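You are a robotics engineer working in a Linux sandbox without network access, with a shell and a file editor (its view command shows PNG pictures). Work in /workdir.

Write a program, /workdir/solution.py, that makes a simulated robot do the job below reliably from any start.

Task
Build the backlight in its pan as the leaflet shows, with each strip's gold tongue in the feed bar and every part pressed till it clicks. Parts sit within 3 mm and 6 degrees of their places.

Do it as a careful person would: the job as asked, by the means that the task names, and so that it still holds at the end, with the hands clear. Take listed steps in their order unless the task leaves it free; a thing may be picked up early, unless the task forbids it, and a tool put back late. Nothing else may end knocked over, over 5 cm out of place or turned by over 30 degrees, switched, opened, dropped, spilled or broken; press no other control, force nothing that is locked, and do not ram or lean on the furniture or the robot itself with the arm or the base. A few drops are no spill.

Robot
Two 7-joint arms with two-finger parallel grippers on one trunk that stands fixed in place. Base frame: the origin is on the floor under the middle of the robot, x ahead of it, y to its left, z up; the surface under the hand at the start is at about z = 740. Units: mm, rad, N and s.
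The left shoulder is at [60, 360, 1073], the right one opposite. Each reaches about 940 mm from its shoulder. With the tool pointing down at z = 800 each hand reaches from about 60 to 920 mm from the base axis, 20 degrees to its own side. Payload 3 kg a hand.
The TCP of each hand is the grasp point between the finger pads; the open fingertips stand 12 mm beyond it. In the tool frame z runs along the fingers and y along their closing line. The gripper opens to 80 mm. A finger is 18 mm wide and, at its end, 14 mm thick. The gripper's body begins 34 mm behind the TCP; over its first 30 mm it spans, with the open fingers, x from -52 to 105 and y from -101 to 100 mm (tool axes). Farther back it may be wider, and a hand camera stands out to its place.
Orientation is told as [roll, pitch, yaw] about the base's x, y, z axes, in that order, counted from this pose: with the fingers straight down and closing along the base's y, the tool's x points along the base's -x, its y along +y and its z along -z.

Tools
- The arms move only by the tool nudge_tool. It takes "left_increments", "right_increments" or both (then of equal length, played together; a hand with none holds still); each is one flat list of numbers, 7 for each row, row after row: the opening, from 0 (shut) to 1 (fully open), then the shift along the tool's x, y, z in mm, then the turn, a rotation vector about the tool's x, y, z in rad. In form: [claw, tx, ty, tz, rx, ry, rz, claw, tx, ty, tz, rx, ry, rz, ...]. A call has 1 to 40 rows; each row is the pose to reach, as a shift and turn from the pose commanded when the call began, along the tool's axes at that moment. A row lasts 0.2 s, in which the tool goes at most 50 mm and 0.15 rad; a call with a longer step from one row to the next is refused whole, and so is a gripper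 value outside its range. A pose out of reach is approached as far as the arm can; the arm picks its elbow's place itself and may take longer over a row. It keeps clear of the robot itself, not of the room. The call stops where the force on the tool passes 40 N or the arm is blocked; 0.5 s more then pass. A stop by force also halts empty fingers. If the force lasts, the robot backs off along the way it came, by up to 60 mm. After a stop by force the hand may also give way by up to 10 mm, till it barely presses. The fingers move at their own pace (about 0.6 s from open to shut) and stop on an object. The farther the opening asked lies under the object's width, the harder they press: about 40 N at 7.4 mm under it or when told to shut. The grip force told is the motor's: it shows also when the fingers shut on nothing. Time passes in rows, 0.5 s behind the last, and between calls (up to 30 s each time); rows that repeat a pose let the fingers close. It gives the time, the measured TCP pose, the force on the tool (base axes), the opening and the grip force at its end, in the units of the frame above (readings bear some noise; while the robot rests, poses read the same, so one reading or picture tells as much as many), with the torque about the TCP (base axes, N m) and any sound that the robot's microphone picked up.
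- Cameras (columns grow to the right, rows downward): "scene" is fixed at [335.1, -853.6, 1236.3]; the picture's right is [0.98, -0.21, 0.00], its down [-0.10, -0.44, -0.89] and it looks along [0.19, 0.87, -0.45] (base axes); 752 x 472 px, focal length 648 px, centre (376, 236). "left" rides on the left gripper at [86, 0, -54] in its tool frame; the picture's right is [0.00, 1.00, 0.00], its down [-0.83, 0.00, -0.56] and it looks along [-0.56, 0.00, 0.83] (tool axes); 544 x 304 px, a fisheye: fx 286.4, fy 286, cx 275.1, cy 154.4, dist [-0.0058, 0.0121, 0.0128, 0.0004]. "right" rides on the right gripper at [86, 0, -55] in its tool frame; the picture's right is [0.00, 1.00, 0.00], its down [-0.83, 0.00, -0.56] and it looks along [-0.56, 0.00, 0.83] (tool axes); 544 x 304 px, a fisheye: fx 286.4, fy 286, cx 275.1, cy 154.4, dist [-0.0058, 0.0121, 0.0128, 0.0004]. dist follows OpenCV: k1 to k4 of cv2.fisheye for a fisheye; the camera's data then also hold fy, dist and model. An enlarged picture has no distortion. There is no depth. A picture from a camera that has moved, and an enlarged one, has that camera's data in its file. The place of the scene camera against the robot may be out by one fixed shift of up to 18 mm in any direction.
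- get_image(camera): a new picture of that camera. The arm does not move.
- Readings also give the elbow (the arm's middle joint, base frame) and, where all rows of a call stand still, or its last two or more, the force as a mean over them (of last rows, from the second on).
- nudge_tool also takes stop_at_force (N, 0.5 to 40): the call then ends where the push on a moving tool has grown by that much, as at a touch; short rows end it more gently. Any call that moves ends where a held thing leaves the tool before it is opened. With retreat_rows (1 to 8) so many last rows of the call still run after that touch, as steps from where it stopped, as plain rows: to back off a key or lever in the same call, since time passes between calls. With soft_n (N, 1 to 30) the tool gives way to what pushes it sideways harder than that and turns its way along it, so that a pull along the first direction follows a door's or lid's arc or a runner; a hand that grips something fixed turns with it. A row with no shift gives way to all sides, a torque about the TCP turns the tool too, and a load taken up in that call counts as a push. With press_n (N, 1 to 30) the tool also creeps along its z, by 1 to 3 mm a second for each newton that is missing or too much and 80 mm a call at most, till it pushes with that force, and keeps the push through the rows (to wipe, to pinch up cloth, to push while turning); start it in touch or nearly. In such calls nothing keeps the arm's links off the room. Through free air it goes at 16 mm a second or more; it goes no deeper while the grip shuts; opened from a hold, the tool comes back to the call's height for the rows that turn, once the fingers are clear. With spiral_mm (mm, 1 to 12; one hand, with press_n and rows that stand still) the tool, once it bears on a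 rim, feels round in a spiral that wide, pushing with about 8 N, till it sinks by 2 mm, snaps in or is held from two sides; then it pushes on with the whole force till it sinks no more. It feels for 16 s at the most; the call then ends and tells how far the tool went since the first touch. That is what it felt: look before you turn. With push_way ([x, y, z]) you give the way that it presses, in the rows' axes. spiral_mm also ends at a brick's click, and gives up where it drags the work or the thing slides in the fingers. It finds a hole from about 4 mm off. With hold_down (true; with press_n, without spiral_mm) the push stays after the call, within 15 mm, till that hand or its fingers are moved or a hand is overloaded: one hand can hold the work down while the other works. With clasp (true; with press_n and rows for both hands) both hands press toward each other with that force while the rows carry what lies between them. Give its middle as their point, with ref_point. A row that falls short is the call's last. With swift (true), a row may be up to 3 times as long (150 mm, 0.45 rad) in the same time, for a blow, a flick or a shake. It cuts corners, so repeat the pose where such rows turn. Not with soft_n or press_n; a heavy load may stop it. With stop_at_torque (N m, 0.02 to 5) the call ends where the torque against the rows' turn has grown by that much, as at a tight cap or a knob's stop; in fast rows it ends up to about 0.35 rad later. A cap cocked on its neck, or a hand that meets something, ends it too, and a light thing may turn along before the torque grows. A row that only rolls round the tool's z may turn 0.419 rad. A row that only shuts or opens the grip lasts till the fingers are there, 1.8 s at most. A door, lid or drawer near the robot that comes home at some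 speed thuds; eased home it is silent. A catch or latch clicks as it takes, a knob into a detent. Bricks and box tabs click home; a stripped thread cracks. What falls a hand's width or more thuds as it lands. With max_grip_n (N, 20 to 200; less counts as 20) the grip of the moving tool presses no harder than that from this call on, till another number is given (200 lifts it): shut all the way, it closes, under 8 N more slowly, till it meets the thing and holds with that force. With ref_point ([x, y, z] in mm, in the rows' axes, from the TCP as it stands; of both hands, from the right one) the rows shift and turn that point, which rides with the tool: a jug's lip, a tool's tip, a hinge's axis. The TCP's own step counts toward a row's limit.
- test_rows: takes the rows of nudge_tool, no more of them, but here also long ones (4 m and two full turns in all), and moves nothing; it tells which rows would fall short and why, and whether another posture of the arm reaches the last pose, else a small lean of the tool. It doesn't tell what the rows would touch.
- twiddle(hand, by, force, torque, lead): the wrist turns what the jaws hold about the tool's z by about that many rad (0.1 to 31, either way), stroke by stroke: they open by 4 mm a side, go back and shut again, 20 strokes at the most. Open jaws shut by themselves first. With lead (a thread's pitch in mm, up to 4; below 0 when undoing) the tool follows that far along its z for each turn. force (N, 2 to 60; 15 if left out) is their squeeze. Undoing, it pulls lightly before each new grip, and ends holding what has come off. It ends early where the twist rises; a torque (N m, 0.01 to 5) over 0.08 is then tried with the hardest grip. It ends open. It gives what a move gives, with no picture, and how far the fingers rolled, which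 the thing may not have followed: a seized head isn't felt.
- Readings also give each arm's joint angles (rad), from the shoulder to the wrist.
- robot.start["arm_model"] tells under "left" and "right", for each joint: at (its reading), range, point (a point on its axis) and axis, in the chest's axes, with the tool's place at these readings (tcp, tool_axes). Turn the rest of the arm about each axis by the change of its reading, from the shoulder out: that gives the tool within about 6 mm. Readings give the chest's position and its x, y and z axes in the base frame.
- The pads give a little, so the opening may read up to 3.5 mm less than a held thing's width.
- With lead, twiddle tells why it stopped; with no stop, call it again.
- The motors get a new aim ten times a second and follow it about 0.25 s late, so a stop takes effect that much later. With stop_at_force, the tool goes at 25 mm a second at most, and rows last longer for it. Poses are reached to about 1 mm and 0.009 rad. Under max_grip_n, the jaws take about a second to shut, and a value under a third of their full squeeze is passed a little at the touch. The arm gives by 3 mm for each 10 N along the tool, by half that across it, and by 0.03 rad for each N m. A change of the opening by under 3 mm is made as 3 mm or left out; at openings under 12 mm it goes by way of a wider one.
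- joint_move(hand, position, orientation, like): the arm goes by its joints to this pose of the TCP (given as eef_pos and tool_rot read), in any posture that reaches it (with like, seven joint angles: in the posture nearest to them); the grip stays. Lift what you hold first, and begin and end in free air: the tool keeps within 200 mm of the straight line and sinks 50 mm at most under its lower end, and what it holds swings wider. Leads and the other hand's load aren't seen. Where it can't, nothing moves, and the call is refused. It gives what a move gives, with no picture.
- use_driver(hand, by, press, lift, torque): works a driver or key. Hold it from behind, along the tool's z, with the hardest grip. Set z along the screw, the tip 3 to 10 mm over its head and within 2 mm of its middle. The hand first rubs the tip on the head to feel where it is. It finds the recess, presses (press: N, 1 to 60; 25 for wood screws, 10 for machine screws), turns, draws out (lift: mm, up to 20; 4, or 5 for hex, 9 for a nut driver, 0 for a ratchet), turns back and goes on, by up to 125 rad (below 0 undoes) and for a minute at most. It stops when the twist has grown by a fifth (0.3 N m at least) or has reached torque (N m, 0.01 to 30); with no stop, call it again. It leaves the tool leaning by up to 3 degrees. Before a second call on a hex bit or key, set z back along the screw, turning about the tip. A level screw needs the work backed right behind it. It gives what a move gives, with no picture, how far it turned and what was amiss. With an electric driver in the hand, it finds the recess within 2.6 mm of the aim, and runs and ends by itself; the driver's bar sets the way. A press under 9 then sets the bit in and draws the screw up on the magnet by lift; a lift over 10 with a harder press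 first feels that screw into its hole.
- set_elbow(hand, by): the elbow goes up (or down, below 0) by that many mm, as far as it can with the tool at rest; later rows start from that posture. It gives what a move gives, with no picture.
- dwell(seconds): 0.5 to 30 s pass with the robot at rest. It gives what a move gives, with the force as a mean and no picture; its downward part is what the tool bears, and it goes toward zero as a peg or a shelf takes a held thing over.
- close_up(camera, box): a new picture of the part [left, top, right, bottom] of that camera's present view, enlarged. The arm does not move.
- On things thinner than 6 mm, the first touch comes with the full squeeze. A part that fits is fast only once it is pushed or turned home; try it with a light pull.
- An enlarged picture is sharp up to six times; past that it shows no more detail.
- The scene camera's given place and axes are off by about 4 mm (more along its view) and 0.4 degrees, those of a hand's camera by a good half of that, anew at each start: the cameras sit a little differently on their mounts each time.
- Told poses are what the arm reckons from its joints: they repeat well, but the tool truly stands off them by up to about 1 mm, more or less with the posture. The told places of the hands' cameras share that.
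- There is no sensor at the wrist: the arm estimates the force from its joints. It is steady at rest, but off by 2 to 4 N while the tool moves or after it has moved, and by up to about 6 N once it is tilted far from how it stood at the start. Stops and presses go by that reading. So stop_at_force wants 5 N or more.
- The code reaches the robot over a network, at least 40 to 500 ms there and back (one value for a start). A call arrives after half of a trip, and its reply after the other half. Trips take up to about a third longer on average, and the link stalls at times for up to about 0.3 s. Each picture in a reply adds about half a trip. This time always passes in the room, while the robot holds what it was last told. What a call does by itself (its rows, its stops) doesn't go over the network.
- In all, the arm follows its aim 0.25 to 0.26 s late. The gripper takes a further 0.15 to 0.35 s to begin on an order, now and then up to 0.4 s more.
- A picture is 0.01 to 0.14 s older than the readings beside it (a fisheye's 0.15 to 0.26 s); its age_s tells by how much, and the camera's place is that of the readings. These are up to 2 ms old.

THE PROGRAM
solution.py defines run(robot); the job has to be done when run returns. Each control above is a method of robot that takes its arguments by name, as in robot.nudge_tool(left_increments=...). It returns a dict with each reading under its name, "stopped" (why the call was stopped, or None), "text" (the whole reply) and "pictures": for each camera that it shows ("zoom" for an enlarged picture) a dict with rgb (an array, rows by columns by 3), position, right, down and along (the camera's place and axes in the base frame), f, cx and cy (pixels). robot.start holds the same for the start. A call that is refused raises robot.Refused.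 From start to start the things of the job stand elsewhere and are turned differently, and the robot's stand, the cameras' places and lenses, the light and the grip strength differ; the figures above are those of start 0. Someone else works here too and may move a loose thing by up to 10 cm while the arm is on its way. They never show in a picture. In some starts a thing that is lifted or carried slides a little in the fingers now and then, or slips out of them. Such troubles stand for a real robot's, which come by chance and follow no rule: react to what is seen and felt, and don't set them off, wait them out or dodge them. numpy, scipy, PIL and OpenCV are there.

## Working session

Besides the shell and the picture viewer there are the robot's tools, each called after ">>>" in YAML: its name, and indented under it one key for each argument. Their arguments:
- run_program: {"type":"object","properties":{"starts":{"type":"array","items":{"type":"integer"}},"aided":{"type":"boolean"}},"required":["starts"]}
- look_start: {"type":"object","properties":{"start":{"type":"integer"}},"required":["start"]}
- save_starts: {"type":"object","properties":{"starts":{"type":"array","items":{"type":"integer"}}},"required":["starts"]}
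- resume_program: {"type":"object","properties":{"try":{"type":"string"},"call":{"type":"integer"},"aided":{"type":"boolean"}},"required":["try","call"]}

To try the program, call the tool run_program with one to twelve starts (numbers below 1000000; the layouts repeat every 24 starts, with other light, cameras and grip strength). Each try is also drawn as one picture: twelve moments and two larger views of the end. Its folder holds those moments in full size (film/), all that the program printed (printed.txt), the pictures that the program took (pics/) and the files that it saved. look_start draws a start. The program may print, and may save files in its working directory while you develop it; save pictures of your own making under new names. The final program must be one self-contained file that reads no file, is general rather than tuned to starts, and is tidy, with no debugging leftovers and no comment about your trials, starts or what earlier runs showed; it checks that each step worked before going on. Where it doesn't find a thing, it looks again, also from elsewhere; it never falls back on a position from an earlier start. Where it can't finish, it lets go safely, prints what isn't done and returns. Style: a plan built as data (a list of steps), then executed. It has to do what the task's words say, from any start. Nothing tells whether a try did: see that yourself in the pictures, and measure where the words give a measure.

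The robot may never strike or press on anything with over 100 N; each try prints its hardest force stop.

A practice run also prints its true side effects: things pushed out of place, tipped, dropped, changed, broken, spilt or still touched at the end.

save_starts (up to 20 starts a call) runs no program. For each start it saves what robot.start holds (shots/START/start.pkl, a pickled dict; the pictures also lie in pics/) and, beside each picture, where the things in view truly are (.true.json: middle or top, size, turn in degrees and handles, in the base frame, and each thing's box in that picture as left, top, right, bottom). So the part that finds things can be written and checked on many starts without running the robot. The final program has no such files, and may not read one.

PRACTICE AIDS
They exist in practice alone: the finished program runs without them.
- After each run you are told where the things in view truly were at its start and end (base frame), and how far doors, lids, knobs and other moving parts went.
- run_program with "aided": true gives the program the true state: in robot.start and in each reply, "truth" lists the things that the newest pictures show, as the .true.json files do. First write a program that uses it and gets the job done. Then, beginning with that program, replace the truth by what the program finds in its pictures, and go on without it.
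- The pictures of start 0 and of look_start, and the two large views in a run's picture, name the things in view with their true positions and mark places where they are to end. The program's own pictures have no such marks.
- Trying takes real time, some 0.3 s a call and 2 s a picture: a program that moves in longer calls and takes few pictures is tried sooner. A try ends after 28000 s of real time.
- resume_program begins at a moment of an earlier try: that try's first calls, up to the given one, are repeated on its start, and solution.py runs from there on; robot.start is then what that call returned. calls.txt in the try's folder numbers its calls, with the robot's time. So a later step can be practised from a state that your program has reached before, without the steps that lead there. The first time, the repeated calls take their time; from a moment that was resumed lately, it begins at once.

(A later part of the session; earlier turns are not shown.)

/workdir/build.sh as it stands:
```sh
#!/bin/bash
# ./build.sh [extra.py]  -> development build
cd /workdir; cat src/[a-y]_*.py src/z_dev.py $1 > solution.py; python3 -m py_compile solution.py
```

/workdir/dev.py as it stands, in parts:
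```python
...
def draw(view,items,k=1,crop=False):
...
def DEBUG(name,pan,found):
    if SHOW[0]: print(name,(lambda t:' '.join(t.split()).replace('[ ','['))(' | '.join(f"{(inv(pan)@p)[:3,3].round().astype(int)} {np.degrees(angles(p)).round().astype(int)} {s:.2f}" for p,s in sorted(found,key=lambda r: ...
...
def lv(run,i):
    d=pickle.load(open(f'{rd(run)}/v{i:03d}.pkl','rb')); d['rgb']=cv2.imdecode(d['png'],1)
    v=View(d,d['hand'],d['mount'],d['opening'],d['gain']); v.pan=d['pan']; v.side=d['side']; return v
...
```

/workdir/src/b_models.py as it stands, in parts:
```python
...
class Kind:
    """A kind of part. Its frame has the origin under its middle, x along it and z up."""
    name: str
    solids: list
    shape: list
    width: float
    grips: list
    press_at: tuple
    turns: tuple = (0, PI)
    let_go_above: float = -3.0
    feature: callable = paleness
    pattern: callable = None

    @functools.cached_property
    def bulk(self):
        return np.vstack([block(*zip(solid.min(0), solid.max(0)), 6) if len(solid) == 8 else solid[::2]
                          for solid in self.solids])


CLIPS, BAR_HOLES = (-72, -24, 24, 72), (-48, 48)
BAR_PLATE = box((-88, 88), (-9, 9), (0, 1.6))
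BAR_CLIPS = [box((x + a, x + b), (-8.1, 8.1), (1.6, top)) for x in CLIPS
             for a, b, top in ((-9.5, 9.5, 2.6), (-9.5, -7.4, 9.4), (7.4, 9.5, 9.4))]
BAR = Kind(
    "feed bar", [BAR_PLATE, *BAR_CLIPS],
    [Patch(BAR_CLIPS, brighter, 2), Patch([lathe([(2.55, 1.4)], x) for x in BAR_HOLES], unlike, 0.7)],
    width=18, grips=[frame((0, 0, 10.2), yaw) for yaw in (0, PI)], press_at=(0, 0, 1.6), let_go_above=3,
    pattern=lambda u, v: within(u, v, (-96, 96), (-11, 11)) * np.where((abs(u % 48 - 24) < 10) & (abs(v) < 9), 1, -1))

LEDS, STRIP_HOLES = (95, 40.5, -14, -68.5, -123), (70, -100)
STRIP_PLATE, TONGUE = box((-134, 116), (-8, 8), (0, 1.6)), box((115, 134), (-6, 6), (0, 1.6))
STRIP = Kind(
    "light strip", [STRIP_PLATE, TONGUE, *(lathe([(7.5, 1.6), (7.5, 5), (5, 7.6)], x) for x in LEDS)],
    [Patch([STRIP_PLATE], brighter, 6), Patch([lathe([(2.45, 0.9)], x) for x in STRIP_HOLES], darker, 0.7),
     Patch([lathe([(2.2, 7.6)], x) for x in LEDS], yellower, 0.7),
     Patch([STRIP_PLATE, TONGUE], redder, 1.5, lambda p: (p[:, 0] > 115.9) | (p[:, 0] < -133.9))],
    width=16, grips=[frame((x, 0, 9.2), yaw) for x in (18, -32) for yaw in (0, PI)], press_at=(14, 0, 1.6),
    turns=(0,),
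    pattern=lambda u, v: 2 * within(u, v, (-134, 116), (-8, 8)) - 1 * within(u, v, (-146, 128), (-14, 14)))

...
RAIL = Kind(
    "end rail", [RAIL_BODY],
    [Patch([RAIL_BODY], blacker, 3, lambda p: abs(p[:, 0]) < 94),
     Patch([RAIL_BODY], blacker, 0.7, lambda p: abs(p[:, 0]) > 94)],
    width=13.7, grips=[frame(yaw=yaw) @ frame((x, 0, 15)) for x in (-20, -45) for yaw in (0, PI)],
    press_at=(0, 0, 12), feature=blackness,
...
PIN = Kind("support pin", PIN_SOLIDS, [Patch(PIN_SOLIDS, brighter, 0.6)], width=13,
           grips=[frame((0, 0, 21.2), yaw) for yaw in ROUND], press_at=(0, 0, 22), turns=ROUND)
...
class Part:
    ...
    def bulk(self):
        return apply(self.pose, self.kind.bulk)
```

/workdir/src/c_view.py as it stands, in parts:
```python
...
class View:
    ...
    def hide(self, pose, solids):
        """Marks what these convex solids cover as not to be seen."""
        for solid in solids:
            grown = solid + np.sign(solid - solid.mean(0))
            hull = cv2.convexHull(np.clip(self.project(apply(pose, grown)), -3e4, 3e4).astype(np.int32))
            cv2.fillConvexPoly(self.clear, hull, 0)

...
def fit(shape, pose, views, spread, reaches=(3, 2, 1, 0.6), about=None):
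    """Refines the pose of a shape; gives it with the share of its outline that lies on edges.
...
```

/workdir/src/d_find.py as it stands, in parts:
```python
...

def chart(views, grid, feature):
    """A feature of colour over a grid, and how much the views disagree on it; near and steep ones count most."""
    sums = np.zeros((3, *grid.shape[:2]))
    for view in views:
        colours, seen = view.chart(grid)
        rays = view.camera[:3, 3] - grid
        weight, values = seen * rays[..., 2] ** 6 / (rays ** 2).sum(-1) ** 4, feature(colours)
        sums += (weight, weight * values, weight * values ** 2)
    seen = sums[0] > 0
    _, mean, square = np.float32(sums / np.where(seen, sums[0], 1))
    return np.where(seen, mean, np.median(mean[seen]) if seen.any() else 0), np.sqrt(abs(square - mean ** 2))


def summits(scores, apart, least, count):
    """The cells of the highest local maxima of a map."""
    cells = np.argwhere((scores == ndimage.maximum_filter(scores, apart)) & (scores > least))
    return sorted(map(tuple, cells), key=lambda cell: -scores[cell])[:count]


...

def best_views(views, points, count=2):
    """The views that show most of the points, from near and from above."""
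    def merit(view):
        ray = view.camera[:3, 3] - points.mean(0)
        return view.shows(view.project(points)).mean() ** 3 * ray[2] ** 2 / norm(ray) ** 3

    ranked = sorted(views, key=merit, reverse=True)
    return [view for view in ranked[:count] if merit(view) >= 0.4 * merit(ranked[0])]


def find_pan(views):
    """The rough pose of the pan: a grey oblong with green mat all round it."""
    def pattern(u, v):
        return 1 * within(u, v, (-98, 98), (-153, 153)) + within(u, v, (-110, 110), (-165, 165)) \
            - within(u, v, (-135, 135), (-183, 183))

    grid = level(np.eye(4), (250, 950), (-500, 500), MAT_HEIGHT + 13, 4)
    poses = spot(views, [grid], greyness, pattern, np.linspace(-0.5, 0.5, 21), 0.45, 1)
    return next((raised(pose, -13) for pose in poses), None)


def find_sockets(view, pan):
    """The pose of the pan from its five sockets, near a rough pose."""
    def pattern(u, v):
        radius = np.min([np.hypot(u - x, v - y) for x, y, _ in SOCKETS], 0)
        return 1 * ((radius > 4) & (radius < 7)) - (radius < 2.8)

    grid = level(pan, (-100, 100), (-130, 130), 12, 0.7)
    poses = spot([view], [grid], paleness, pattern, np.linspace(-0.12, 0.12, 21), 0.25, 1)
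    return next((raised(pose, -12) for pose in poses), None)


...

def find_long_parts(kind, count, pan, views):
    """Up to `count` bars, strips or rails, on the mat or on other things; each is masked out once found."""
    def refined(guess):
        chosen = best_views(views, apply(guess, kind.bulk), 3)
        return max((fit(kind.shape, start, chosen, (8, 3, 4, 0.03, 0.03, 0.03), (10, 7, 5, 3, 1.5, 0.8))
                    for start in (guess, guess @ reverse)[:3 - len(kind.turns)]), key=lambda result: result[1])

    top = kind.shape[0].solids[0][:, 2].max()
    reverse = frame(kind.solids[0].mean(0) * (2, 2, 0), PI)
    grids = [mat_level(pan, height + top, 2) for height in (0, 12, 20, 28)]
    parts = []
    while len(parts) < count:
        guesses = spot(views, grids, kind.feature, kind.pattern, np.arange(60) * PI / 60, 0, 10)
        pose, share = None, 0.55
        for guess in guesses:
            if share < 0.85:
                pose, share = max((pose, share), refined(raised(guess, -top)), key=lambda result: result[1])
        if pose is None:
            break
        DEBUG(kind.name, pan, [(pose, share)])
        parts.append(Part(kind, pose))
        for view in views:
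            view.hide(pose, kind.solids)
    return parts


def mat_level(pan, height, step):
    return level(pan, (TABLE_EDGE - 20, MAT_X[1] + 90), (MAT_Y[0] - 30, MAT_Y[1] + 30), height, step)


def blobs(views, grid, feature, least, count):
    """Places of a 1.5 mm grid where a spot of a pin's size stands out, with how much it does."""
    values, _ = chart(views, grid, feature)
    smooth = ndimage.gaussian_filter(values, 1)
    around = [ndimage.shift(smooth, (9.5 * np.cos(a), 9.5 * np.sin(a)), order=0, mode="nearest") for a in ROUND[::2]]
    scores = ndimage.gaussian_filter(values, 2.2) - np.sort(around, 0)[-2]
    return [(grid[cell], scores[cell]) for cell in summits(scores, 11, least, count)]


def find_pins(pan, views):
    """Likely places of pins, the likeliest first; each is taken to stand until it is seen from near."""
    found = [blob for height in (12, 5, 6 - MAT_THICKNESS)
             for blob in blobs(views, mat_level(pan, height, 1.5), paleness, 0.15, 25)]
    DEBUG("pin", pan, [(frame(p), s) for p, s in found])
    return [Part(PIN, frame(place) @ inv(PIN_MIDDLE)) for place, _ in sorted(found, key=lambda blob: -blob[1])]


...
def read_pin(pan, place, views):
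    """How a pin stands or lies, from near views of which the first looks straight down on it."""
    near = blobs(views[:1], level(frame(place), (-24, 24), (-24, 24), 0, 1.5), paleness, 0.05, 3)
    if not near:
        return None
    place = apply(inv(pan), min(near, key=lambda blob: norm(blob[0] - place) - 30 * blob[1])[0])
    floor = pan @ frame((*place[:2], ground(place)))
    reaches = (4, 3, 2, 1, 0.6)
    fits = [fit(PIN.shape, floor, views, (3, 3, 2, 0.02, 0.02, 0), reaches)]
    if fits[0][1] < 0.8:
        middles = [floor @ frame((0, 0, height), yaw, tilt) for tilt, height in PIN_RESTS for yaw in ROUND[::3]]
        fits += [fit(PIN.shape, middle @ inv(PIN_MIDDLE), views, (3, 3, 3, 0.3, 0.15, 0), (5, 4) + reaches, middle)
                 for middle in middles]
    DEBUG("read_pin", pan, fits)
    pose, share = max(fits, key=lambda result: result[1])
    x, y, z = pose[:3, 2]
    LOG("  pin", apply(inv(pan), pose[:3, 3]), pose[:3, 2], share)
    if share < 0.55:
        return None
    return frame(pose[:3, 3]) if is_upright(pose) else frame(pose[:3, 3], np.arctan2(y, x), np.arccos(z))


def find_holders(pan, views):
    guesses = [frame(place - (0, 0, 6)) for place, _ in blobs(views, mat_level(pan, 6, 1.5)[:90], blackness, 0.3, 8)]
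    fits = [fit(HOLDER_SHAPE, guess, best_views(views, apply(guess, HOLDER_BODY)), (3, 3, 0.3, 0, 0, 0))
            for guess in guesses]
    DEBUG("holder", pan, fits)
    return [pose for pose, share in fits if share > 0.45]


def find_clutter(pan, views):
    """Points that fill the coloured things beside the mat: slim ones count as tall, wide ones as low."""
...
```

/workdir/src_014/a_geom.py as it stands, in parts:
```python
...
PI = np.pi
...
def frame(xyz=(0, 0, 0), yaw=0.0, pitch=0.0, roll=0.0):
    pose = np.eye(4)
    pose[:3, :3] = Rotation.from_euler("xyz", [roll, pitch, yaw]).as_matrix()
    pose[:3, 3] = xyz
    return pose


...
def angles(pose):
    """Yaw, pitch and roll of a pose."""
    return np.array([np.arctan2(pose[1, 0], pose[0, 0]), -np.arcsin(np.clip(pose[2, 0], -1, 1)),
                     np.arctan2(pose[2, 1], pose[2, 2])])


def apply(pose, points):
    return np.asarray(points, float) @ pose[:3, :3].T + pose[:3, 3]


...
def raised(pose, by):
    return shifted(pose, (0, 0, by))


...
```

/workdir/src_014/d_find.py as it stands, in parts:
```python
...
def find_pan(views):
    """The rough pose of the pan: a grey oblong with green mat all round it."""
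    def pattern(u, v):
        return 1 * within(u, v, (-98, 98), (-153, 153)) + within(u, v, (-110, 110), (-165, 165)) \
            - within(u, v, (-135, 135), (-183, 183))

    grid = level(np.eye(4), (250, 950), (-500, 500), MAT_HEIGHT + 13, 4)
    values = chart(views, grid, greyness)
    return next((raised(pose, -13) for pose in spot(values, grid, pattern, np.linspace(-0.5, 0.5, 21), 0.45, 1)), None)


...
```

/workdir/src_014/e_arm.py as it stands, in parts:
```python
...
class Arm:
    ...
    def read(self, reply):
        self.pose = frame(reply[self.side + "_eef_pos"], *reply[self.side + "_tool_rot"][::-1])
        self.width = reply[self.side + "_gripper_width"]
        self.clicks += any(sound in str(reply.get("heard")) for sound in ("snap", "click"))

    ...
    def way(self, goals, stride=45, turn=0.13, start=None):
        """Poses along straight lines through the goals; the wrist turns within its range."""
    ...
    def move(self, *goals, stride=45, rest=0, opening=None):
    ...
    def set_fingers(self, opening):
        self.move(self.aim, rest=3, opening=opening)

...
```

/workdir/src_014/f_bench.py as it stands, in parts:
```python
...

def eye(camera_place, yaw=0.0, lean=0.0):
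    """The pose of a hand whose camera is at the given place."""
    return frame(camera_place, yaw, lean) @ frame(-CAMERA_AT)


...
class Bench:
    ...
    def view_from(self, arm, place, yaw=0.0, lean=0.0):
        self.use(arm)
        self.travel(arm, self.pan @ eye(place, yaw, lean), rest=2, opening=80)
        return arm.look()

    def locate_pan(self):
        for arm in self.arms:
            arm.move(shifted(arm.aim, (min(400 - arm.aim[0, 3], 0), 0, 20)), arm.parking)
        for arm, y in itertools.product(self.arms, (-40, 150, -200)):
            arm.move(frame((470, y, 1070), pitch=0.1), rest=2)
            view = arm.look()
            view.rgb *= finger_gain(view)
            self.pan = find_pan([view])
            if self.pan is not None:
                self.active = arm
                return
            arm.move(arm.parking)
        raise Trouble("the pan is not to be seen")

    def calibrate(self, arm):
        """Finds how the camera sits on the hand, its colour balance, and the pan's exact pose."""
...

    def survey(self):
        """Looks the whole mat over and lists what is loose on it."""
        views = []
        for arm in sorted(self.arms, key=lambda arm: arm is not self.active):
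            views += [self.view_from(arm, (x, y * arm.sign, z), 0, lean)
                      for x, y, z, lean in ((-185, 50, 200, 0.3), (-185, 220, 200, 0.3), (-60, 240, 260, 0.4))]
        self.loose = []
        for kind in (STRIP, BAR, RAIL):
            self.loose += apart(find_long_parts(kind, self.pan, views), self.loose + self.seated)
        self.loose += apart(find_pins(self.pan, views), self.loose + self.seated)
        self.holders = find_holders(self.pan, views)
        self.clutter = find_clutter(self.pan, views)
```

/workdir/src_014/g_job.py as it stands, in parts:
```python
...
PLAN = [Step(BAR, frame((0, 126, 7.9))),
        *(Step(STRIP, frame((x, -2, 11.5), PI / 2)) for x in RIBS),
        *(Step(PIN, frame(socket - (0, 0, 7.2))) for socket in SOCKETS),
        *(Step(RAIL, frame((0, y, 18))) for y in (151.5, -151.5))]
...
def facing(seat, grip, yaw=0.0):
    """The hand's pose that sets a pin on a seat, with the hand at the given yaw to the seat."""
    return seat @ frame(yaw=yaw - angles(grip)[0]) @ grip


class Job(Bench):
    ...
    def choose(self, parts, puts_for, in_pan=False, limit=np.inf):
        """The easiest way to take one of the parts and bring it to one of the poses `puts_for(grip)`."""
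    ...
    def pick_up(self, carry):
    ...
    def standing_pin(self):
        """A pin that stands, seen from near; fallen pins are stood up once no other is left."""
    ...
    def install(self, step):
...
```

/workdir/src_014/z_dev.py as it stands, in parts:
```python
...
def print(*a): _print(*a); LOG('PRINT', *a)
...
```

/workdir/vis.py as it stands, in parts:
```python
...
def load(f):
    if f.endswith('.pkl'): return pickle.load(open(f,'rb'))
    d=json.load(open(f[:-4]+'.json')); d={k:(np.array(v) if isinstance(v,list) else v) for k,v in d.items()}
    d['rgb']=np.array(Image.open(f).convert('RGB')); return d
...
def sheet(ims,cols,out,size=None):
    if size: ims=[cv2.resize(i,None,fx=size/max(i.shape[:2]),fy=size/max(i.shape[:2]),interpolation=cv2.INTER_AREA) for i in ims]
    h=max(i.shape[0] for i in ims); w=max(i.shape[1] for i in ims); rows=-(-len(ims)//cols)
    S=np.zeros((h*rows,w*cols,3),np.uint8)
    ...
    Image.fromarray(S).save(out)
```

```bash
cd /workdir && python3 - <<'E'
p='src/d_find.py'; s=open(p).read(); old=open('src_014/d_find.py').read()
a=s.index('def chart('); b=s.index('def best_views')
s=s[:a]+old[old.index('def chart('):old.index('def summits')]+'''@functools.cache
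def kernel(pattern, turn, step):
    half = int(230 / step)
    x, y = np.mgrid[-half:half + 1, -half:half + 1] * step
    marks = pattern(x * np.cos(turn) + y * np.sin(turn), y * np.cos(turn) - x * np.sin(turn))
    spare = half - abs(np.argwhere(marks) - half).max(0)
    marks = marks[spare[0]:len(marks) - spare[0], spare[1]:len(marks) - spare[1]]
    return np.float32((marks > 0) / (marks > 0).sum() - (marks < 0) / (marks < 0).sum())


def spot(view, grid, feature, pattern, turns, least, count=1):
    """Poses on a grid at which a pattern, positive inside and negative round about, best matches a view."""
    values = chart([view], grid, feature)
    along = grid[1, 0] - grid[0, 0]
    scores = np.array([cv2.filter2D(values, -1, kernel(pattern, turn, round(norm(along), 2)),
                                    borderType=cv2.BORDER_REPLICATE) for turn in turns])
    poses = []
    while len(poses) < count and scores.max() > least:
        turn, *cell = np.unravel_index(scores.argmax(), scores.shape)
        poses.append(frame(grid[tuple(cell)], np.arctan2(along[1], along[0]) + turns[turn]))
        in_line = (abs(apply(inv(poses[-1]), grid)) < (150, 14, 1)).all(-1)
        scores[(abs(np.sin(turns - turns[turn])) < 0.25)[:, None, None] & in_line] = least
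    return poses


'''+s[b:]
s=s.replace("def find_pan(views)","def find_pan(view)").replace("spot(views, [grid], greyness, pattern, np.linspace(-0.5, 0.5, 21), 0.45, 1)","spot(view, grid, greyness, pattern, np.linspace(-0.5, 0.5, 21), 0.45)")
s=s.replace("spot([view], [grid], paleness, pattern, np.linspace(-0.12, 0.12, 21), 0.25, 1)","spot(view, grid, paleness, pattern, np.linspace(-0.12, 0.12, 21), 0.25)")
s=s.replace("    values, _ = chart(","    values = chart(")
s=s.replace('''    return [(grid[cell], scores[cell]) for cell in summits(scores, 11, least, count)]
''','''    summits = (scores == ndimage.maximum_filter(scores, 11)) & (scores > least)
    return best_first(zip(grid[summits], scores[summits]))[:count]
''')
a=s.index('def find_long_parts('); b=s.index('def mat_level')
s=s[:a]+'''def best_first(results):
    return sorted(results, key=lambda result: -result[1])


def apart(parts, taken):
    """Those of the parts, taken in turn, that are not just further sightings of another."""
    kept = []
    for part in parts:
        gaps = [cKDTree(other.bulk[:, :2]).query(part.bulk[:, :2])[0] for other in taken + kept
                if part.kind in (other.kind, PIN)]
        if all(np.median(gap) > 5 for gap in gaps):
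            kept.append(part)
    return kept


def find_long_parts(kind, pan, views):
    """Bars, strips or rails, on the mat or on top of other things, the best match first."""
    top = kind.shape[0].solids[0][:, 2].max()
    ways = (frame((0, 0, -top)), frame((2 * kind.solids[0][:, 0].mean(), 0, -top), PI))[:3 - len(kind.turns)]
    found = []
    for view in views:
        for guess in spot(view, mat_level(pan, 16, 2), kind.feature, kind.pattern, np.arange(60) * PI / 60, 0.2, 5):
            ray = (view.camera - guess)[:3, 3]
            sight = frame(guess[:3, 3], np.arctan2(ray[1], ray[0]), np.arccos(ray[2] / norm(ray)))
            pose, share = best_first(fit(kind.shape, guess @ way, [view], (5, 5, 12, 0.015, 0.015, 0.015),
                                         (10, 7, 5, 3), sight) for way in ways)[0]
            pose, share = fit(kind.shape, pose, [view], (3, 3, 4, 0.03, 0.08, 0.02), (4, 3, 2, 1))
            if share > 0.45:
                chosen = best_views(views, apply(pose, kind.bulk), 3)
                found.append(fit(kind.shape, pose, chosen, (2, 2, 3, 0.05, 0.03, 0.01), (3, 2, 1.5, 0.8)))
    DEBUG(kind.name, pan, found)
    return [Part(kind, pose) for pose, share in best_first(found) if share > 0.55]


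'''+s[b:]
s=s.replace("sorted(found, key=lambda blob: -blob[1])","best_first(found)").replace("max(fits, key=lambda result: result[1])","best_first(fits)[0]")
open(p,'w').write(s)
E
sed -i 's/find_pan(\[view\])/find_pan(view)/' src/f_bench.py
cat > t7.py <<'E'
from dev import *
import dev,sys
S={}
def D(name,pan,found):
    for p,s in found: S[id(p)]=s
dev.DEBUG=D
for r in sys.argv[2:]:
  r,a,n=r.split(':'); a=int(a)
  V=[lv(r,i) for i in range(a,a+int(n))]; pan=V[0].pan; L=[]; t=time.time(); out=[]
  for k in sys.argv[1]:
    k=dict(s=STRIP,b=BAR,r=RAIL)[k]; A=find_long_parts(k,pan,V); P=apart(A,L); L+=P
    for p in P:
      for v in V: v.hide(p.pose,k.solids)
    out.append(f'{k.name[-3:]}({len(A)}) '+' | '.join(' '.join(map(str,np.r_[(inv(pan)@p.pose)[:3,3],np.degrees(angles(p.pose))].round().astype(int)))+f' {S[id(p.pose)]:.2f}' for p in P))
  print(r,a,*out,round(time.time()-t),'s')
E
python3 t7.py s 014_9:19:6 014_9:28:6 014_9:35:6; python3 t7.py sbr 014_{9,2,0,13,10,15}:10:6
```

```text
014_9 19 rip(8) 5 -194 13 0 0 0 1.00 | 5 240 12 0 0 0 0.93 | 5 194 12 -180 0 0 0.92 | 25 198 19 156 -2 1 0.60 5 s
014_9 28 rip(3) 4 -194 13 0 0 0 1.00 | 3 204 13 -169 0 0 0.99 4 s
014_9 35 rip(5) 4 -195 13 0 0 0 1.00 | 73 53 13 90 0 0 0.59 | 58 154 27 38 -5 5 0.56 4 s
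014_9 10 rip(8) 5 240 12 0 0 0 1.00 | 4 -194 13 0 0 0 1.00 | 5 194 12 -180 0 0 0.99 | 5 286 12 -180 0 0 0.99 bar(1) -165 130 12 90 0 0 0.86 ail(8) 0 -232 1 173 -1 0 1.00 | 11 -289 0 176 0 0 0.98 | -225 87 15 90 -2 7 0.67 | 5 148 -20 -1 2 2 0.61 | -36 35 0 91 -2 0 0.57 | 126 311 22 0 1 -1 0.55 10 s
014_2 10 rip(9) 5 240 12 0 0 0 1.00 | 5 286 12 180 0 0 1.00 | 4 -194 12 0 0 0 1.00 | 4 194 12 180 0 0 1.00 bar(1) -166 130 13 90 0 -1 0.90 ail(5) 2 -242 -3 0 -1 0 1.00 | 81 -279 0 4 1 -1 0.88 | -230 337 -12 89 -4 1 0.66 | -35 307 36 0 1 -3 0.58 | -224 -180 20 90 0 6 0.56 12 s
014_0 10 rip(8) 4 194 12 180 0 0 1.00 | 4 240 12 0 0 0 1.00 | 4 -193 12 0 0 0 1.00 | 4 286 12 180 0 0 1.00 bar(0)  ail(4) 2 -242 0 0 1 -2 0.96 | 2 -287 0 0 1 -1 0.94 11 s
014_13 10 rip(8) 4 -194 13 0 0 0 1.00 | 4 240 12 0 0 0 0.99 | 4 194 12 -180 0 0 0.99 | 4 286 12 -180 0 0 0.99 bar(1) -166 130 14 90 0 0 0.84 ail(3) 3 -243 0 0 0 -1 0.97 | 3 -288 0 0 0 0 0.91 | -102 -47 32 90 -1 1 0.61 11 s
014_10 10 rip(8) 4 240 12 0 0 0 1.00 | 4 286 12 180 0 0 1.00 | 3 -194 12 0 0 0 1.00 | 4 194 13 180 0 0 0.99 bar(1) -166 130 12 90 0 0 0.89 ail(6) 1 -242 0 0 1 0 0.98 | 1 -288 0 0 1 -1 0.95 | -226 -179 13 90 -1 8 0.66 | -226 -10 13 90 -2 9 0.60 | -224 183 21 90 0 6 0.56 10 s
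014_15 10 rip(9) 4 240 12 0 0 0 1.00 | 4 -194 12 0 0 0 1.00 | 4 286 12 -180 0 0 1.00 | 4 194 12 -180 0 0 0.99 bar(1) -166 130 12 90 0 0 0.93 ail(7) 2 -242 -3 0 -1 0 0.99 | 1 -289 -2 0 0 1 0.90 | 112 310 25 0 2 -1 0.63 | -227 7 6 90 0 8 0.63 | 1 155 4 0 0 -2 0.61 | -84 305 42 0 1 -1 0.60 | -227 179 5 90 1 7 0.59 11 s
```

```bash
cd /workdir && python3 - <<'E'
p='src/f_bench.py'; s=open(p).read()
a=s.index('    def survey(')
s=s[:a]+'''    def survey(self):
        """Looks the whole mat over and lists what is loose on it."""
        views = []
        for arm in sorted(self.arms, key=lambda arm: arm is not self.active):
            views += [self.view_from(arm, (x, y * arm.sign, z), 0, lean) for x, y, z, lean in LOOKOUTS]
        self.holders = find_holders(self.pan, views)
        self.clutter = find_clutter(self.pan, views)
        self.loose = []
        for kind, count in ((STRIP, 4), (BAR, 1), (RAIL, 2)):
            for part in apart(find_long_parts(kind, self.pan, views), self.seated)[:count]:
                self.loose.append(part)
                for view in views:
                    view.hide(part.pose, kind.solids)
        self.loose += apart(find_pins(self.pan, views), self.loose + self.seated)


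'''
s=s.replace('''def eye(''','''LOOKOUTS = ((-185, 50, 200, 0.3), (-185, 220, 200, 0.3), (-170, 140, 290, 0.3), (-80, 80, 300, 0.2), (-80, 240, 300, 0.2))


def eye(''',1)
open(p,'w').write(s)
E
cat > x_drop.py <<'E'
def _run(robot):
    job = Job(robot); job.locate_pan()
    for arm in job.arms: job.calibrate(arm)
    rng = np.random.default_rng(int(abs(robot.start['left_eef_pos'][0]*10)))
    def shots():
        a = _n[0] + 1
        for arm in sorted(job.arms, key=lambda arm: arm is not job.active):
            for x, y, z, lean in LOOKOUTS: job.view_from(arm, (x, y * arm.sign, z), 0, lean)
        pickle.dump(robot.get_image(camera='scene')['truth'], open(f'truth{a:03d}.pkl', 'wb'))
    def drop(kind, lo=.3):
        try:
            step = [s for s in PLAN if s.kind is kind][sum(p.kind is kind for p in job.seated):]
            step = step[rng.integers(len(step))]; seat = job.pan @ step.seat
            parts = job.standing_pin() if kind is PIN else [p for p in job.loose if p.kind is kind]
            c = job.choose(parts, lambda g: [facing(seat, g)] if kind is PIN else [seat @ frame(yaw=t) @ g for t in kind.turns], in_pan=True)
            job.loose.remove(c.part); job.pick_up(c)
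            up, over = (raised(p, job.pan[2, 3] + 62 - p[2, 3]) for p in (c.pick, c.put))
            w = c.arm.way([over], 10, .05, up); c.arm.move(up, w[int(rng.uniform(lo, .98) * len(w))], rest=1)
            c.arm.set_fingers(40); job.carry = None
        except Exception as e: print('x', repr(e)); job.carry = None
    job.survey()
    if rng.random() < .5:
        drop(BAR); drop(RAIL, .1); shots(); drop(STRIP, .1); drop(STRIP); shots()
    else:
        for s in PLAN[:4]: job.install(s)
        drop(STRIP, .6); drop(PIN, .5); drop(PIN, .5); drop(PIN, .1); shots(); drop(RAIL); drop(RAIL); shots()
E
./build.sh x_drop.py
```

```text
(no output)
```

>>> run_program:
  starts: [1,3,5,6,7,8,11,12]
  aided: true

```text
start 1: the program ran to its end; ended at 230 s after 124 calls; force stops 0; side effects: none; picture: runs/015_start1/film.png
truly, at the start (base frame, mm): green feed bar middle [419.0, -10.0, 769.0], turned 0.0 degrees; short light strip middle [589.0, 54.0, 768.0], turned 0.0 degrees; short light strip middle [589.0, 100.0, 768.0], turned -180.0 degrees; short light strip middle [589.0, 146.0, 768.0], turned 0.0 degrees; short light strip middle [589.0, -334.0, 768.0], turned -180.0 degrees; white support pin middle [440.0, -133.0, 763.0], turned 5.0 degrees; white support pin middle [447.0, -371.0, 763.0], turned -178.0 degrees; white support pin middle [454.0, -232.0, 763.0], turned -103.0 degrees; white support pin middle [385.0, -51.0, 763.0], turned 92.0 degrees; white support pin middle [453.0, -191.0, 763.0], turned -60.0 degrees; black end rail middle [587.0, -382.0, 758.0], turned -90.0 degrees; black end rail middle [587.0, -428.0, 758.0], turned -90.0 degrees; screen care caddy middle [602.0, 285.0, 755.0], turned -90.0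 degrees; backlight leaflet middle [832.0, -140.0, 885.0], turned -90.0 degrees; blue screen spray middle [422.0, -490.0, 795.0], turned -90.0 degrees; green polish jar middle [422.0, 212.0, 769.0], turned -90.0 degrees
truly, at the end (base frame, mm): green feed bar middle [512.0, -13.0, 783.0], turned -51.0 degrees; short light strip middle [589.0, 54.0, 768.0], turned 0.0 degrees; short light strip middle [598.0, -48.0, 777.0], turned -127.0 degrees; short light strip middle [613.0, 27.0, 781.0], turned -41.0 degrees; short light strip middle [589.0, -334.0, 768.0], turned -180.0 degrees; white support pin middle [440.0, -133.0, 763.0], turned 5.0 degrees; white support pin middle [447.0, -371.0, 763.0], turned -178.0 degrees; white support pin middle [454.0, -232.0, 763.0], turned -103.0 degrees; white support pin middle [385.0, -51.0, 763.0], turned 92.0 degrees; white support pin middle [453.0, -191.0, 763.0], turned -60.0 degrees; black end rail middle [585.0, -227.0, 771.0], turned 83.0 degrees; black end rail middle [587.0, -428.0, 758.0], turned -90.0 degrees; blue screen spray middle [422.0, -490.0, 795.0], turned -90.0 degrees; green polish jar middle [422.0, 212.0, 769.0], turned -90.0 degrees; yellow swab tube middle [418.0, -548.0, 780.0], turned -90.0 degrees; screen care caddy middle [602.0, 285.0, 755.0], turned -90.0 degrees
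seated 0 real 505 cpu 31

start 3: the program ran to its end; ended at 239 s after 125 calls; force stops 0; side effects: none; picture: runs/015_start3/film.png
truly, at the start (base frame, mm): green feed bar middle [319.0, 140.0, 769.0], turned 0.0 degrees; short light strip middle [489.0, 204.0, 768.0], turned 0.0 degrees; short light strip middle [489.0, 250.0, 768.0], turned 180.0 degrees; short light strip middle [489.0, 296.0, 768.0], turned 0.0 degrees; short light strip middle [489.0, -184.0, 768.0], turned 180.0 degrees; white support pin middle [358.0, 142.0, 763.0], turned -28.0 degrees; white support pin middle [334.0, 8.0, 763.0], turned -63.0 degrees; white support pin middle [345.0, -33.0, 763.0], turned 90.0 degrees; white support pin middle [292.0, -53.0, 763.0], turned 176.0 degrees; white support pin middle [364.0, -95.0, 763.0], turned -89.0 degrees; black end rail middle [487.0, -232.0, 758.0], turned -90.0 degrees; black end rail middle [487.0, -278.0, 758.0], turned -90.0 degrees; backlight leaflet middle [732.0, 10.0, 885.0], turned -90.0 degrees; screen care caddy middle [502.0, 435.0, 755.0], turned -90.0 degrees; orange dust blower middle [632.0, -355.0, 792.0], turned -90.0 degrees; red screen brush middle [318.0, 422.0, 785.0], turned -90.0 degrees
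truly, at the end (base frame, mm): green feed bar middle [422.0, 137.0, 783.0], turned -56.0 degrees; short light strip middle [489.0, 204.0, 768.0], turned 0.0 degrees; short light strip middle [462.0, 23.0, 768.0], turned -100.0 degrees; short light strip middle [540.0, 26.0, 777.0], turned 53.0 degrees; short light strip middle [489.0, -184.0, 768.0], turned 180.0 degrees; white support pin middle [358.0, 142.0, 763.0], turned -28.0 degrees; white support pin middle [334.0, 8.0, 763.0], turned -63.0 degrees; white support pin middle [345.0, -33.0, 763.0], turned 90.0 degrees; white support pin middle [292.0, -53.0, 763.0], turned 176.0 degrees; white support pin middle [364.0, -95.0, 763.0], turned -89.0 degrees; black end rail middle [486.0, -160.0, 763.0], turned 90.0 degrees; black end rail middle [487.0, -278.0, 758.0], turned -90.0 degrees; red screen brush middle [318.0, 422.0, 785.0], turned -90.0 degrees; blue screen spray middle [322.0, -340.0, 795.0], turned -90.0 degrees; purple screen cloth middle [463.0, -400.0, 759.0], its own corners [[395.0, -309.0, 759.0], [468.0, -392.0, 741.0], [516.0, -446.0, 741.0], [491.0, -297.0, 740.0]], 24% lying open; orange dust blower middle [632.0, -355.0, 792.0], turned -90.0 degrees
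seated 0 real 494 cpu 31

start 5: the program ran to its end; ended at 239 s after 124 calls; force stops 0; side effects: none; picture: runs/015_start5/film.png
truly, at the start (base frame, mm): green feed bar middle [469.0, 40.0, 769.0], turned 0.0 degrees; short light strip middle [639.0, 104.0, 768.0], turned 0.0 degrees; short light strip middle [639.0, 150.0, 768.0], turned -180.0 degrees; short light strip middle [639.0, 196.0, 768.0], turned 0.0 degrees; short light strip middle [639.0, -284.0, 768.0], turned -180.0 degrees; white support pin middle [540.0, -333.0, 763.0], turned 87.0 degrees; white support pin middle [568.0, -337.0, 763.0], turned 1.0 degrees; white support pin middle [508.0, -95.0, 763.0], turned -58.0 degrees; white support pin middle [491.0, -126.0, 763.0], turned -18.0 degrees; white support pin middle [437.0, -199.0, 763.0], turned -142.0 degrees; black end rail middle [684.0, -333.0, 758.0], turned 81.0 degrees; black end rail middle [637.0, -378.0, 758.0], turned -90.0 degrees; blue screen spray middle [472.0, -440.0, 795.0], turned -90.0 degrees; yellow swab tube middle [468.0, -498.0, 780.0], turned -90.0 degrees; purple screen cloth middle [613.0, -500.0, 759.0], its own corners [[545.0, -409.0, 759.0], [618.0, -491.0, 741.0], [666.0, -545.0, 741.0], [642.0, -397.0, 740.0]], 24% lying open; orange dust blower middle [782.0, -455.0, 792.0], turned -90.0 degrees
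truly, at the end (base frame, mm): green feed bar middle [542.0, 38.0, 783.0], turned -40.0 degrees; short light strip middle [639.0, 104.0, 768.0], turned 0.0 degrees; short light strip middle [691.0, -18.0, 776.0], turned -115.0 degrees; short light strip middle [620.0, -82.0, 767.0], turned -89.0 degrees; short light strip middle [639.0, -283.0, 768.0], turned 179.0 degrees; white support pin middle [540.0, -333.0, 763.0], turned 87.0 degrees; white support pin middle [568.0, -337.0, 763.0], turned 1.0 degrees; white support pin middle [508.0, -95.0, 763.0], turned -58.0 degrees; white support pin middle [491.0, -126.0, 763.0], turned -18.0 degrees; white support pin middle [437.0, -199.0, 763.0], turned -142.0 degrees; black end rail middle [668.0, -308.0, 769.0], turned 122.0 degrees; black end rail middle [637.0, -378.0, 758.0], turned -90.0 degrees; green polish jar middle [472.0, 262.0, 769.0], turned -90.0 degrees; yellow swab tube middle [468.0, -498.0, 780.0], turned -90.0 degrees; blue screen spray middle [472.0, -440.0, 795.0], turned -90.0 degrees; screen care caddy middle [652.0, 335.0, 755.0], turned -90.0 degrees
seated 0 real 496 cpu 31

start 6: the program ran to its end; ended at 442 s after 228 calls; force stops 0; side effects: none; picture: runs/015_start6/film.png
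truly, at the start (base frame, mm): green feed bar middle [419.0, 90.0, 769.0], turned 0.0 degrees; short light strip middle [589.0, 154.0, 768.0], turned 0.0 degrees; short light strip middle [589.0, 200.0, 768.0], turned 180.0 degrees; short light strip middle [589.0, 246.0, 768.0], turned 0.0 degrees; short light strip middle [589.0, -234.0, 768.0], turned 180.0 degrees; white support pin middle [466.0, -97.0, 763.0], turned 85.0 degrees; white support pin middle [387.0, 132.0, 763.0], turned -124.0 degrees; white support pin middle [386.0, -286.0, 763.0], turned 124.0 degrees; white support pin middle [406.0, -243.0, 763.0], turned 156.0 degrees; white support pin middle [391.0, 2.0, 763.0], turned -180.0 degrees; black end rail middle [587.0, -282.0, 758.0], turned -90.0 degrees; black end rail middle [500.0, -323.0, 758.0], turned -89.0 degrees; backlight leaflet middle [832.0, -40.0, 885.0], turned -90.0 degrees; red screen brush middle [418.0, 372.0, 785.0], turned -90.0 degrees; green polish jar middle [422.0, 312.0, 769.0], turned -90.0 degrees; green job board middle [657.0, -40.0, 752.0], turned -90.0 degrees
truly, at the end (base frame, mm): green feed bar middle [586.0, 86.0, 765.0], turned -90.0 degrees; short light strip middle [562.0, -42.0, 768.0], turned -90.0 degrees; short light strip middle [610.0, -42.0, 768.0], turned -90.0 degrees; short light strip middle [658.0, -42.0, 768.0], turned -90.0 degrees; short light strip middle [538.0, -113.0, 780.0], turned -122.0 degrees; white support pin middle [584.0, -137.0, 763.0], turned 89.0 degrees; white support pin middle [387.0, 132.0, 763.0], turned -124.0 degrees; white support pin middle [386.0, -286.0, 763.0], turned 124.0 degrees; white support pin middle [535.0, -143.0, 763.0], turned -91.0 degrees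; white support pin middle [414.0, -18.0, 763.0], turned 180.0 degrees; black end rail middle [583.0, -287.0, 759.0], turned -91.0 degrees; black end rail middle [557.0, -237.0, 769.0], turned 164.0 degrees; yellow swab tube middle [418.0, -448.0, 780.0], turned -90.0 degrees; green polish jar middle [422.0, 312.0, 769.0], turned -90.0 degrees; blue screen spray middle [422.0, -390.0, 795.0], turned -90.0 degrees; screen care caddy middle [602.0, 385.0, 755.0], turned -90.0 degrees
seated 4 real 787 cpu 34

start 7: the program ran to its end; ended at 208 s after 119 calls; force stops 0; side effects: none; picture: runs/015_start7/film.png
truly, at the start (base frame, mm): green feed bar middle [469.0, 140.0, 769.0], turned 0.0 degrees; short light strip middle [639.0, 204.0, 768.0], turned 0.0 degrees; short light strip middle [639.0, 250.0, 768.0], turned -180.0 degrees; short light strip middle [639.0, 296.0, 768.0], turned 0.0 degrees; short light strip middle [639.0, -184.0, 768.0], turned -180.0 degrees; white support pin middle [449.0, -66.0, 763.0], turned 67.0 degrees; white support pin middle [475.0, 26.0, 763.0], turned 157.0 degrees; white support pin middle [497.0, -73.0, 763.0], turned 103.0 degrees; white support pin middle [514.0, 50.0, 763.0], turned -106.0 degrees; white support pin middle [505.0, -103.0, 763.0], turned -24.0 degrees; black end rail middle [637.0, -232.0, 758.0], turned -90.0 degrees; black end rail middle [637.0, -278.0, 758.0], turned -90.0 degrees; blue screen spray middle [472.0, -340.0, 795.0], turned -90.0 degrees; green polish jar middle [472.0, 362.0, 769.0], turned -90.0 degrees; red screen brush middle [468.0, 422.0, 785.0], turned -90.0 degrees; backlight pan middle [635.0, 10.0, 765.0], turned -90.0 degrees
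truly, at the end (base frame, mm): green feed bar middle [578.0, 137.0, 779.0], turned 58.0 degrees; short light strip middle [639.0, 204.0, 768.0], turned 0.0 degrees; short light strip middle [675.0, 136.0, 781.0], turned -130.0 degrees; short light strip middle [658.0, 32.0, 775.0], turned -81.0 degrees; short light strip middle [639.0, -184.0, 768.0], turned -180.0 degrees; white support pin middle [449.0, -66.0, 763.0], turned 67.0 degrees; white support pin middle [475.0, 26.0, 763.0], turned 157.0 degrees; white support pin middle [497.0, -73.0, 763.0], turned 103.0 degrees; white support pin middle [514.0, 50.0, 763.0], turned -106.0 degrees; white support pin middle [505.0, -103.0, 763.0], turned -24.0 degrees; black end rail middle [567.0, -233.0, 758.0], turned -90.0 degrees; black end rail middle [637.0, -278.0, 758.0], turned -90.0 degrees; blue screen spray middle [472.0, -340.0, 795.0], turned -90.0 degrees; purple screen cloth middle [613.0, -400.0, 759.0], its own corners [[545.0, -309.0, 759.0], [618.0, -391.0, 741.0], [666.0, -445.0, 741.0], [641.0, -297.0, 740.0]], 24% lying open; orange dust blower middle [782.0, -355.0, 792.0], turned -90.0 degrees; red screen brush middle [468.0, 422.0, 785.0], turned -90.0 degrees
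x Trouble('the end rail is no longer where it was seen')
seated 0 real 447 cpu 29

start 8: the program crashed; ended at 169 s after 70 calls; force stops 0; side effects: none; picture: runs/015_start8/film.png
truly, at the start (base frame, mm): green feed bar middle [319.0, 90.0, 769.0], turned 0.0 degrees; short light strip middle [489.0, 154.0, 768.0], turned 0.0 degrees; short light strip middle [489.0, 200.0, 768.0], turned 180.0 degrees; short light strip middle [489.0, 246.0, 768.0], turned 0.0 degrees; short light strip middle [489.0, -234.0, 768.0], turned 180.0 degrees; white support pin middle [341.0, -54.0, 763.0], turned -9.0 degrees; white support pin middle [326.0, -196.0, 763.0], turned 31.0 degrees; white support pin middle [363.0, -129.0, 763.0], turned -18.0 degrees; white support pin middle [285.0, -178.0, 763.0], turned 58.0 degrees; white support pin middle [362.0, -158.0, 763.0], turned -87.0 degrees; black end rail middle [487.0, -282.0, 758.0], turned -90.0 degrees; black end rail middle [487.0, -328.0, 758.0], turned -90.0 degrees; orange dust blower middle [632.0, -405.0, 792.0], turned -90.0 degrees; backlight leaflet middle [732.0, -40.0, 885.0], turned -90.0 degrees; screen care caddy middle [502.0, 385.0, 755.0], turned -90.0 degrees; green job board middle [557.0, -40.0, 752.0], turned -90.0 degrees
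truly, at the end (base frame, mm): green feed bar middle [485.0, 87.0, 765.0], turned -90.0 degrees; short light strip middle [489.0, 154.0, 768.0], turned 0.0 degrees; short light strip middle [505.0, 135.0, 779.0], turned -161.0 degrees; short light strip middle [489.0, 246.0, 768.0], turned 0.0 degrees; short light strip middle [489.0, -234.0, 768.0], turned 180.0 degrees; white support pin middle [341.0, -54.0, 763.0], turned -9.0 degrees; white support pin middle [326.0, -196.0, 763.0], turned 31.0 degrees; white support pin middle [363.0, -129.0, 763.0], turned -18.0 degrees; white support pin middle [285.0, -178.0, 763.0], turned 58.0 degrees; white support pin middle [362.0, -158.0, 763.0], turned -87.0 degrees; black end rail middle [487.0, -282.0, 758.0], turned -90.0 degrees; black end rail middle [487.0, -328.0, 758.0], turned -90.0 degrees; backlight pan middle [485.0, -39.0, 765.0], turned -90.0 degrees; green job board middle [557.0, -40.0, 752.0], turned -90.0 degrees; backlight leaflet middle [732.0, -40.0, 885.0], turned -90.0 degrees; screen care caddy middle [502.0, 385.0, 755.0], turned -90.0 degrees
Traceback (most recent call last):
  File "solution.py", line 1159, in run
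    t = time.time(); _run(Counting(robot)); _print('seated', len(B[0].seated), 'real', round(time.time() - t), 'cpu', round(time.process_time()))
                     ~~~~^^^^^^^^^^^^^^^^^
  File "solution.py", line 1184, in _run
    for s in PLAN[:4]: job.install(s)
                       ~~~~~~~~~~~^^^
  File "solution.py", line 1099, in install
    seat = self.set_down(lambda view, planned: self.measure_pan(view) @ inv(self.pan) @ planned,
  File "solution.py", line 998, in set_down
    self.travel(arm, raised(carry.put, 13), rest=2, stride=35)
    ~~~~~~~~~~~^^^^^^^^^^^^^^^^^^^^^^^^^^^^^^^^^^^^^^^^^^^^^^^
  File "solution.py", line 786, in travel
    arm.move(up, over, goal, **how)
    ~~~~~~~~^^^^^^^^^^^^^^^^^^^^^^^
  File "solution.py", line 714, in move
    raise Trouble(f"the {self.side} arm was stopped: {reply['stopped']}")
<run_path>.Trouble: the right arm was stopped: stopped in row 7 (right hand): the held thing left the tool; the commanded pose is now the measured one

start 11: the program ran to its end; ended at 276 s after 125 calls; force stops 0; side effects: none; picture: runs/015_start11/film.png
truly, at the start (base frame, mm): green feed bar middle [519.0, 40.0, 769.0], turned 0.0 degrees; short light strip middle [689.0, 104.0, 768.0], turned 0.0 degrees; short light strip middle [689.0, 150.0, 768.0], turned -180.0 degrees; short light strip middle [689.0, 196.0, 768.0], turned 0.0 degrees; short light strip middle [689.0, -284.0, 768.0], turned -180.0 degrees; white support pin middle [497.0, -153.0, 763.0], turned -30.0 degrees; white support pin middle [550.0, -35.0, 763.0], turned -6.0 degrees; white support pin middle [491.0, -303.0, 763.0], turned -159.0 degrees; white support pin middle [558.0, -108.0, 763.0], turned 172.0 degrees;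 white support pin middle [516.0, -374.0, 763.0], turned -138.0 degrees; black end rail middle [687.0, -332.0, 758.0], turned -90.0 degrees; black end rail middle [687.0, -378.0, 758.0], turned -90.0 degrees; blue screen spray middle [522.0, -440.0, 795.0], turned -90.0 degrees; red screen brush middle [518.0, 322.0, 785.0], turned -90.0 degrees; green polish jar middle [522.0, 262.0, 769.0], turned -90.0 degrees; screen care caddy middle [702.0, 335.0, 755.0], turned -90.0 degrees
truly, at the end (base frame, mm): green feed bar middle [602.0, 38.0, 781.0], turned 46.0 degrees; short light strip middle [689.0, 104.0, 768.0], turned 0.0 degrees; short light strip middle [689.0, 150.0, 768.0], turned -180.0 degrees; short light strip middle [647.0, 6.0, 785.0], turned -63.0 degrees; short light strip middle [694.0, -209.0, 782.0], turned -144.0 degrees; white support pin middle [497.0, -153.0, 763.0], turned -30.0 degrees; white support pin middle [550.0, -35.0, 763.0], turned -6.0 degrees; white support pin middle [491.0, -303.0, 763.0], turned -159.0 degrees; white support pin middle [558.0, -108.0, 763.0], turned 172.0 degrees; white support pin middle [516.0, -374.0, 763.0], turned -138.0 degrees; black end rail middle [685.0, -232.0, 763.0], turned 100.0 degrees; black end rail middle [687.0, -378.0, 758.0], turned -90.0 degrees; green polish jar middle [522.0, 262.0, 769.0], turned -90.0 degrees; screen care caddy middle [702.0, 335.0, 755.0], turned -90.0 degrees; red screen brush middle [518.0, 322.0, 785.0], turned -90.0 degrees; yellow swab tube middle [518.0, -498.0, 780.0], turned -90.0 degrees
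seated 0 real 547 cpu 31

start 12: the program ran to its end; ended at 462 s after 245 calls; force stops 0; side effects: none; picture: runs/015_start12/film.png
truly, at the start (base frame, mm): green feed bar middle [369.0, 140.0, 769.0], turned 0.0 degrees; short light strip middle [539.0, 204.0, 768.0], turned 0.0 degrees; short light strip middle [539.0, 250.0, 768.0], turned 180.0 degrees; short light strip middle [539.0, 296.0, 768.0], turned 0.0 degrees; short light strip middle [539.0, -184.0, 768.0], turned 180.0 degrees; white support pin middle [406.0, -104.0, 763.0], turned 84.0 degrees; white support pin middle [382.0, -168.0, 763.0], turned -114.0 degrees; white support pin middle [342.0, -10.0, 763.0], turned 113.0 degrees; white support pin middle [406.0, 30.0, 763.0], turned 9.0 degrees; white support pin middle [377.0, 2.0, 763.0], turned 17.0 degrees; black end rail middle [537.0, -232.0, 758.0], turned -90.0 degrees; black end rail middle [537.0, -278.0, 758.0], turned -90.0 degrees; blue screen spray middle [372.0, -340.0, 795.0], turned -90.0 degrees; backlight pan middle [535.0, 10.0, 765.0], turned -90.0 degrees; green polish jar middle [372.0, 362.0, 769.0], turned -90.0 degrees; purple screen cloth middle [513.0, -400.0, 759.0], its own corners [[445.0, -309.0, 759.0], [518.0, -392.0, 741.0], [566.0, -446.0, 741.0], [541.0, -297.0, 740.0]], 24% lying open
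truly, at the end (base frame, mm): green feed bar middle [536.0, 136.0, 765.0], turned -90.0 degrees; short light strip middle [512.0, 8.0, 768.0], turned -90.0 degrees; short light strip middle [560.0, 8.0, 768.0], turned -90.0 degrees; short light strip middle [608.0, 8.0, 768.0], turned -90.0 degrees; short light strip middle [473.0, -24.0, 779.0], turned -104.0 degrees; white support pin middle [486.0, -130.0, 764.0], turned -124.0 degrees; white support pin middle [382.0, -168.0, 763.0], turned -114.0 degrees; white support pin middle [342.0, -10.0, 763.0], turned 113.0 degrees; white support pin middle [585.0, -57.0, 762.0], turned 177.0 degrees; white support pin middle [538.0, -65.0, 764.0], turned -127.0 degrees; black end rail middle [532.0, -160.0, 759.0], turned -90.0 degrees; black end rail middle [536.0, -223.0, 758.0], turned -85.0 degrees; yellow swab tube middle [368.0, -398.0, 780.0], turned -90.0 degrees; green polish jar middle [372.0, 362.0, 769.0], turned -90.0 degrees; screen care caddy middle [552.0, 435.0, 755.0], turned -90.0 degrees; blue screen spray middle [372.0, -340.0, 795.0], turned -90.0 degrees
seated 4 real 850 cpu 33
```

```bash
cd /workdir && ls runs/015_*/truth* | tr '\n' ' '; cat > t9.py <<'E'
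from dev import *
import dev,sys,os
S={}
def D(name,pan,found):
    for p,s in found: S[id(p)]=s
dev.DEBUG=D
def one(f):
  r=f.split('/')[1].replace('start',''); a=int(f[-7:-4]); T=pickle.load(open(f,'rb'))
  V=[lv(r,i) for i in range(a,a+10) if (i-a)%5 in USE]; pan=V[0].pan; t=time.time(); out=[]
  for k in (STRIP,BAR,RAIL):
    P=apart(find_long_parts(k,pan,V),[])
    tr=[np.array(x['middle']) for x in T if k.name in x['name']]
    mid=[apply(p.pose,(k.bulk.min(0)+k.bulk.max(0))/2) for p in P]
    for p in P[:len(tr)]:
      for v in V: v.hide(p.pose,k.solids)
    o=[]
    for p,m in zip(P,mid):
      e=min([m-x for x in tr],key=norm,default=np.full(3,99)); o.append(f'{S[id(p.pose)]:.2f}'+('' if norm(e)<2 else f'!{e.round().astype(int).tolist()}' if norm(e)<60 else '!X'))
    miss=[apply(inv(pan),x).round().astype(int).tolist() for x in tr if min([norm(m-x) for m in mid],default=99)>4]
    out.append(k.name[-4:]+' '+' '.join(o[:len(tr)+1])+(f' MISS{miss}' if miss else ''))
  return f'{r}:{a} '+' | '.join(out)+f' {time.time()-t:.0f}s'
USE=[int(c) for c in sys.argv[1]]
from multiprocessing import Pool
cv2.setNumThreads(0)
with Pool(2) as p: print('\n'.join(p.map(one,sorted(glob.glob('runs/015_*/truth*')))))
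E
python3 -c "
import pickle,glob
print(pickle.load(open(sorted(glob.glob('runs/015_*/truth*'))[0],'rb'))[3])"; export OMP_NUM_THREADS=1 OPENBLAS_NUM_THREADS=1; python3 t9.py 01234
python3 -c "
from dev import *
ims=[]
for f in sorted(glob.glob('runs/015_*/truth*'))[1::2]:
  r=f.split('/')[1].replace('start',''); a=int(f[-7:-4])
  for i in (3,8): im=draw(lv(r,a+i),[])[100:]; cv2.putText(im,f'{r}:{a+i}',(5,25),0,.8,(255,255,0),2); ims.append(im)
sheet(ims[:12],4,'pics/a.png',400)"
```

```text
runs/015_start1/truth022.pkl runs/015_start1/truth034.pkl runs/015_start11/truth022.pkl runs/015_start11/truth034.pkl runs/015_start12/truth039.pkl runs/015_start12/truth051.pkl runs/015_start3/truth022.pkl runs/015_start3/truth034.pkl runs/015_start5/truth022.pkl runs/015_start5/truth034.pkl runs/015_start6/truth038.pkl runs/015_start6/truth050.pkl runs/015_start7/truth022.pkl runs/015_start7/truth034.pkl {'name': 'short light strip', 'centre': [589.0, 146.0, 768.0], 'size': [268.0, 16.0, 8.0], 'yaw': 0.0, 'tilt': 0, 'foot_top_z': [764.0, 772.0]}multiprocessing.pool.RemoteTraceback: 
"""
Traceback (most recent call last):
  File "/workdir/t9.py", line 12, in one
    tr=[np.array(x['middle']) for x in T if k.name in x['name']]
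                 ~^^^^^^^^^^
KeyError: 'middle'
"""

The above exception was the direct cause of the following exception:

Traceback (most recent call last):
  File "/workdir/t9.py", line 25, in <module>
    with Pool(2) as p: print('\n'.join(p.map(one,sorted(glob.glob('runs/015_*/truth*')))))
                                       ~~~~~^^^^^^^^^^^^^^^^^^^^^^^^^^^^^^^^^^^^^^^^^^^^
KeyError: 'middle'
```

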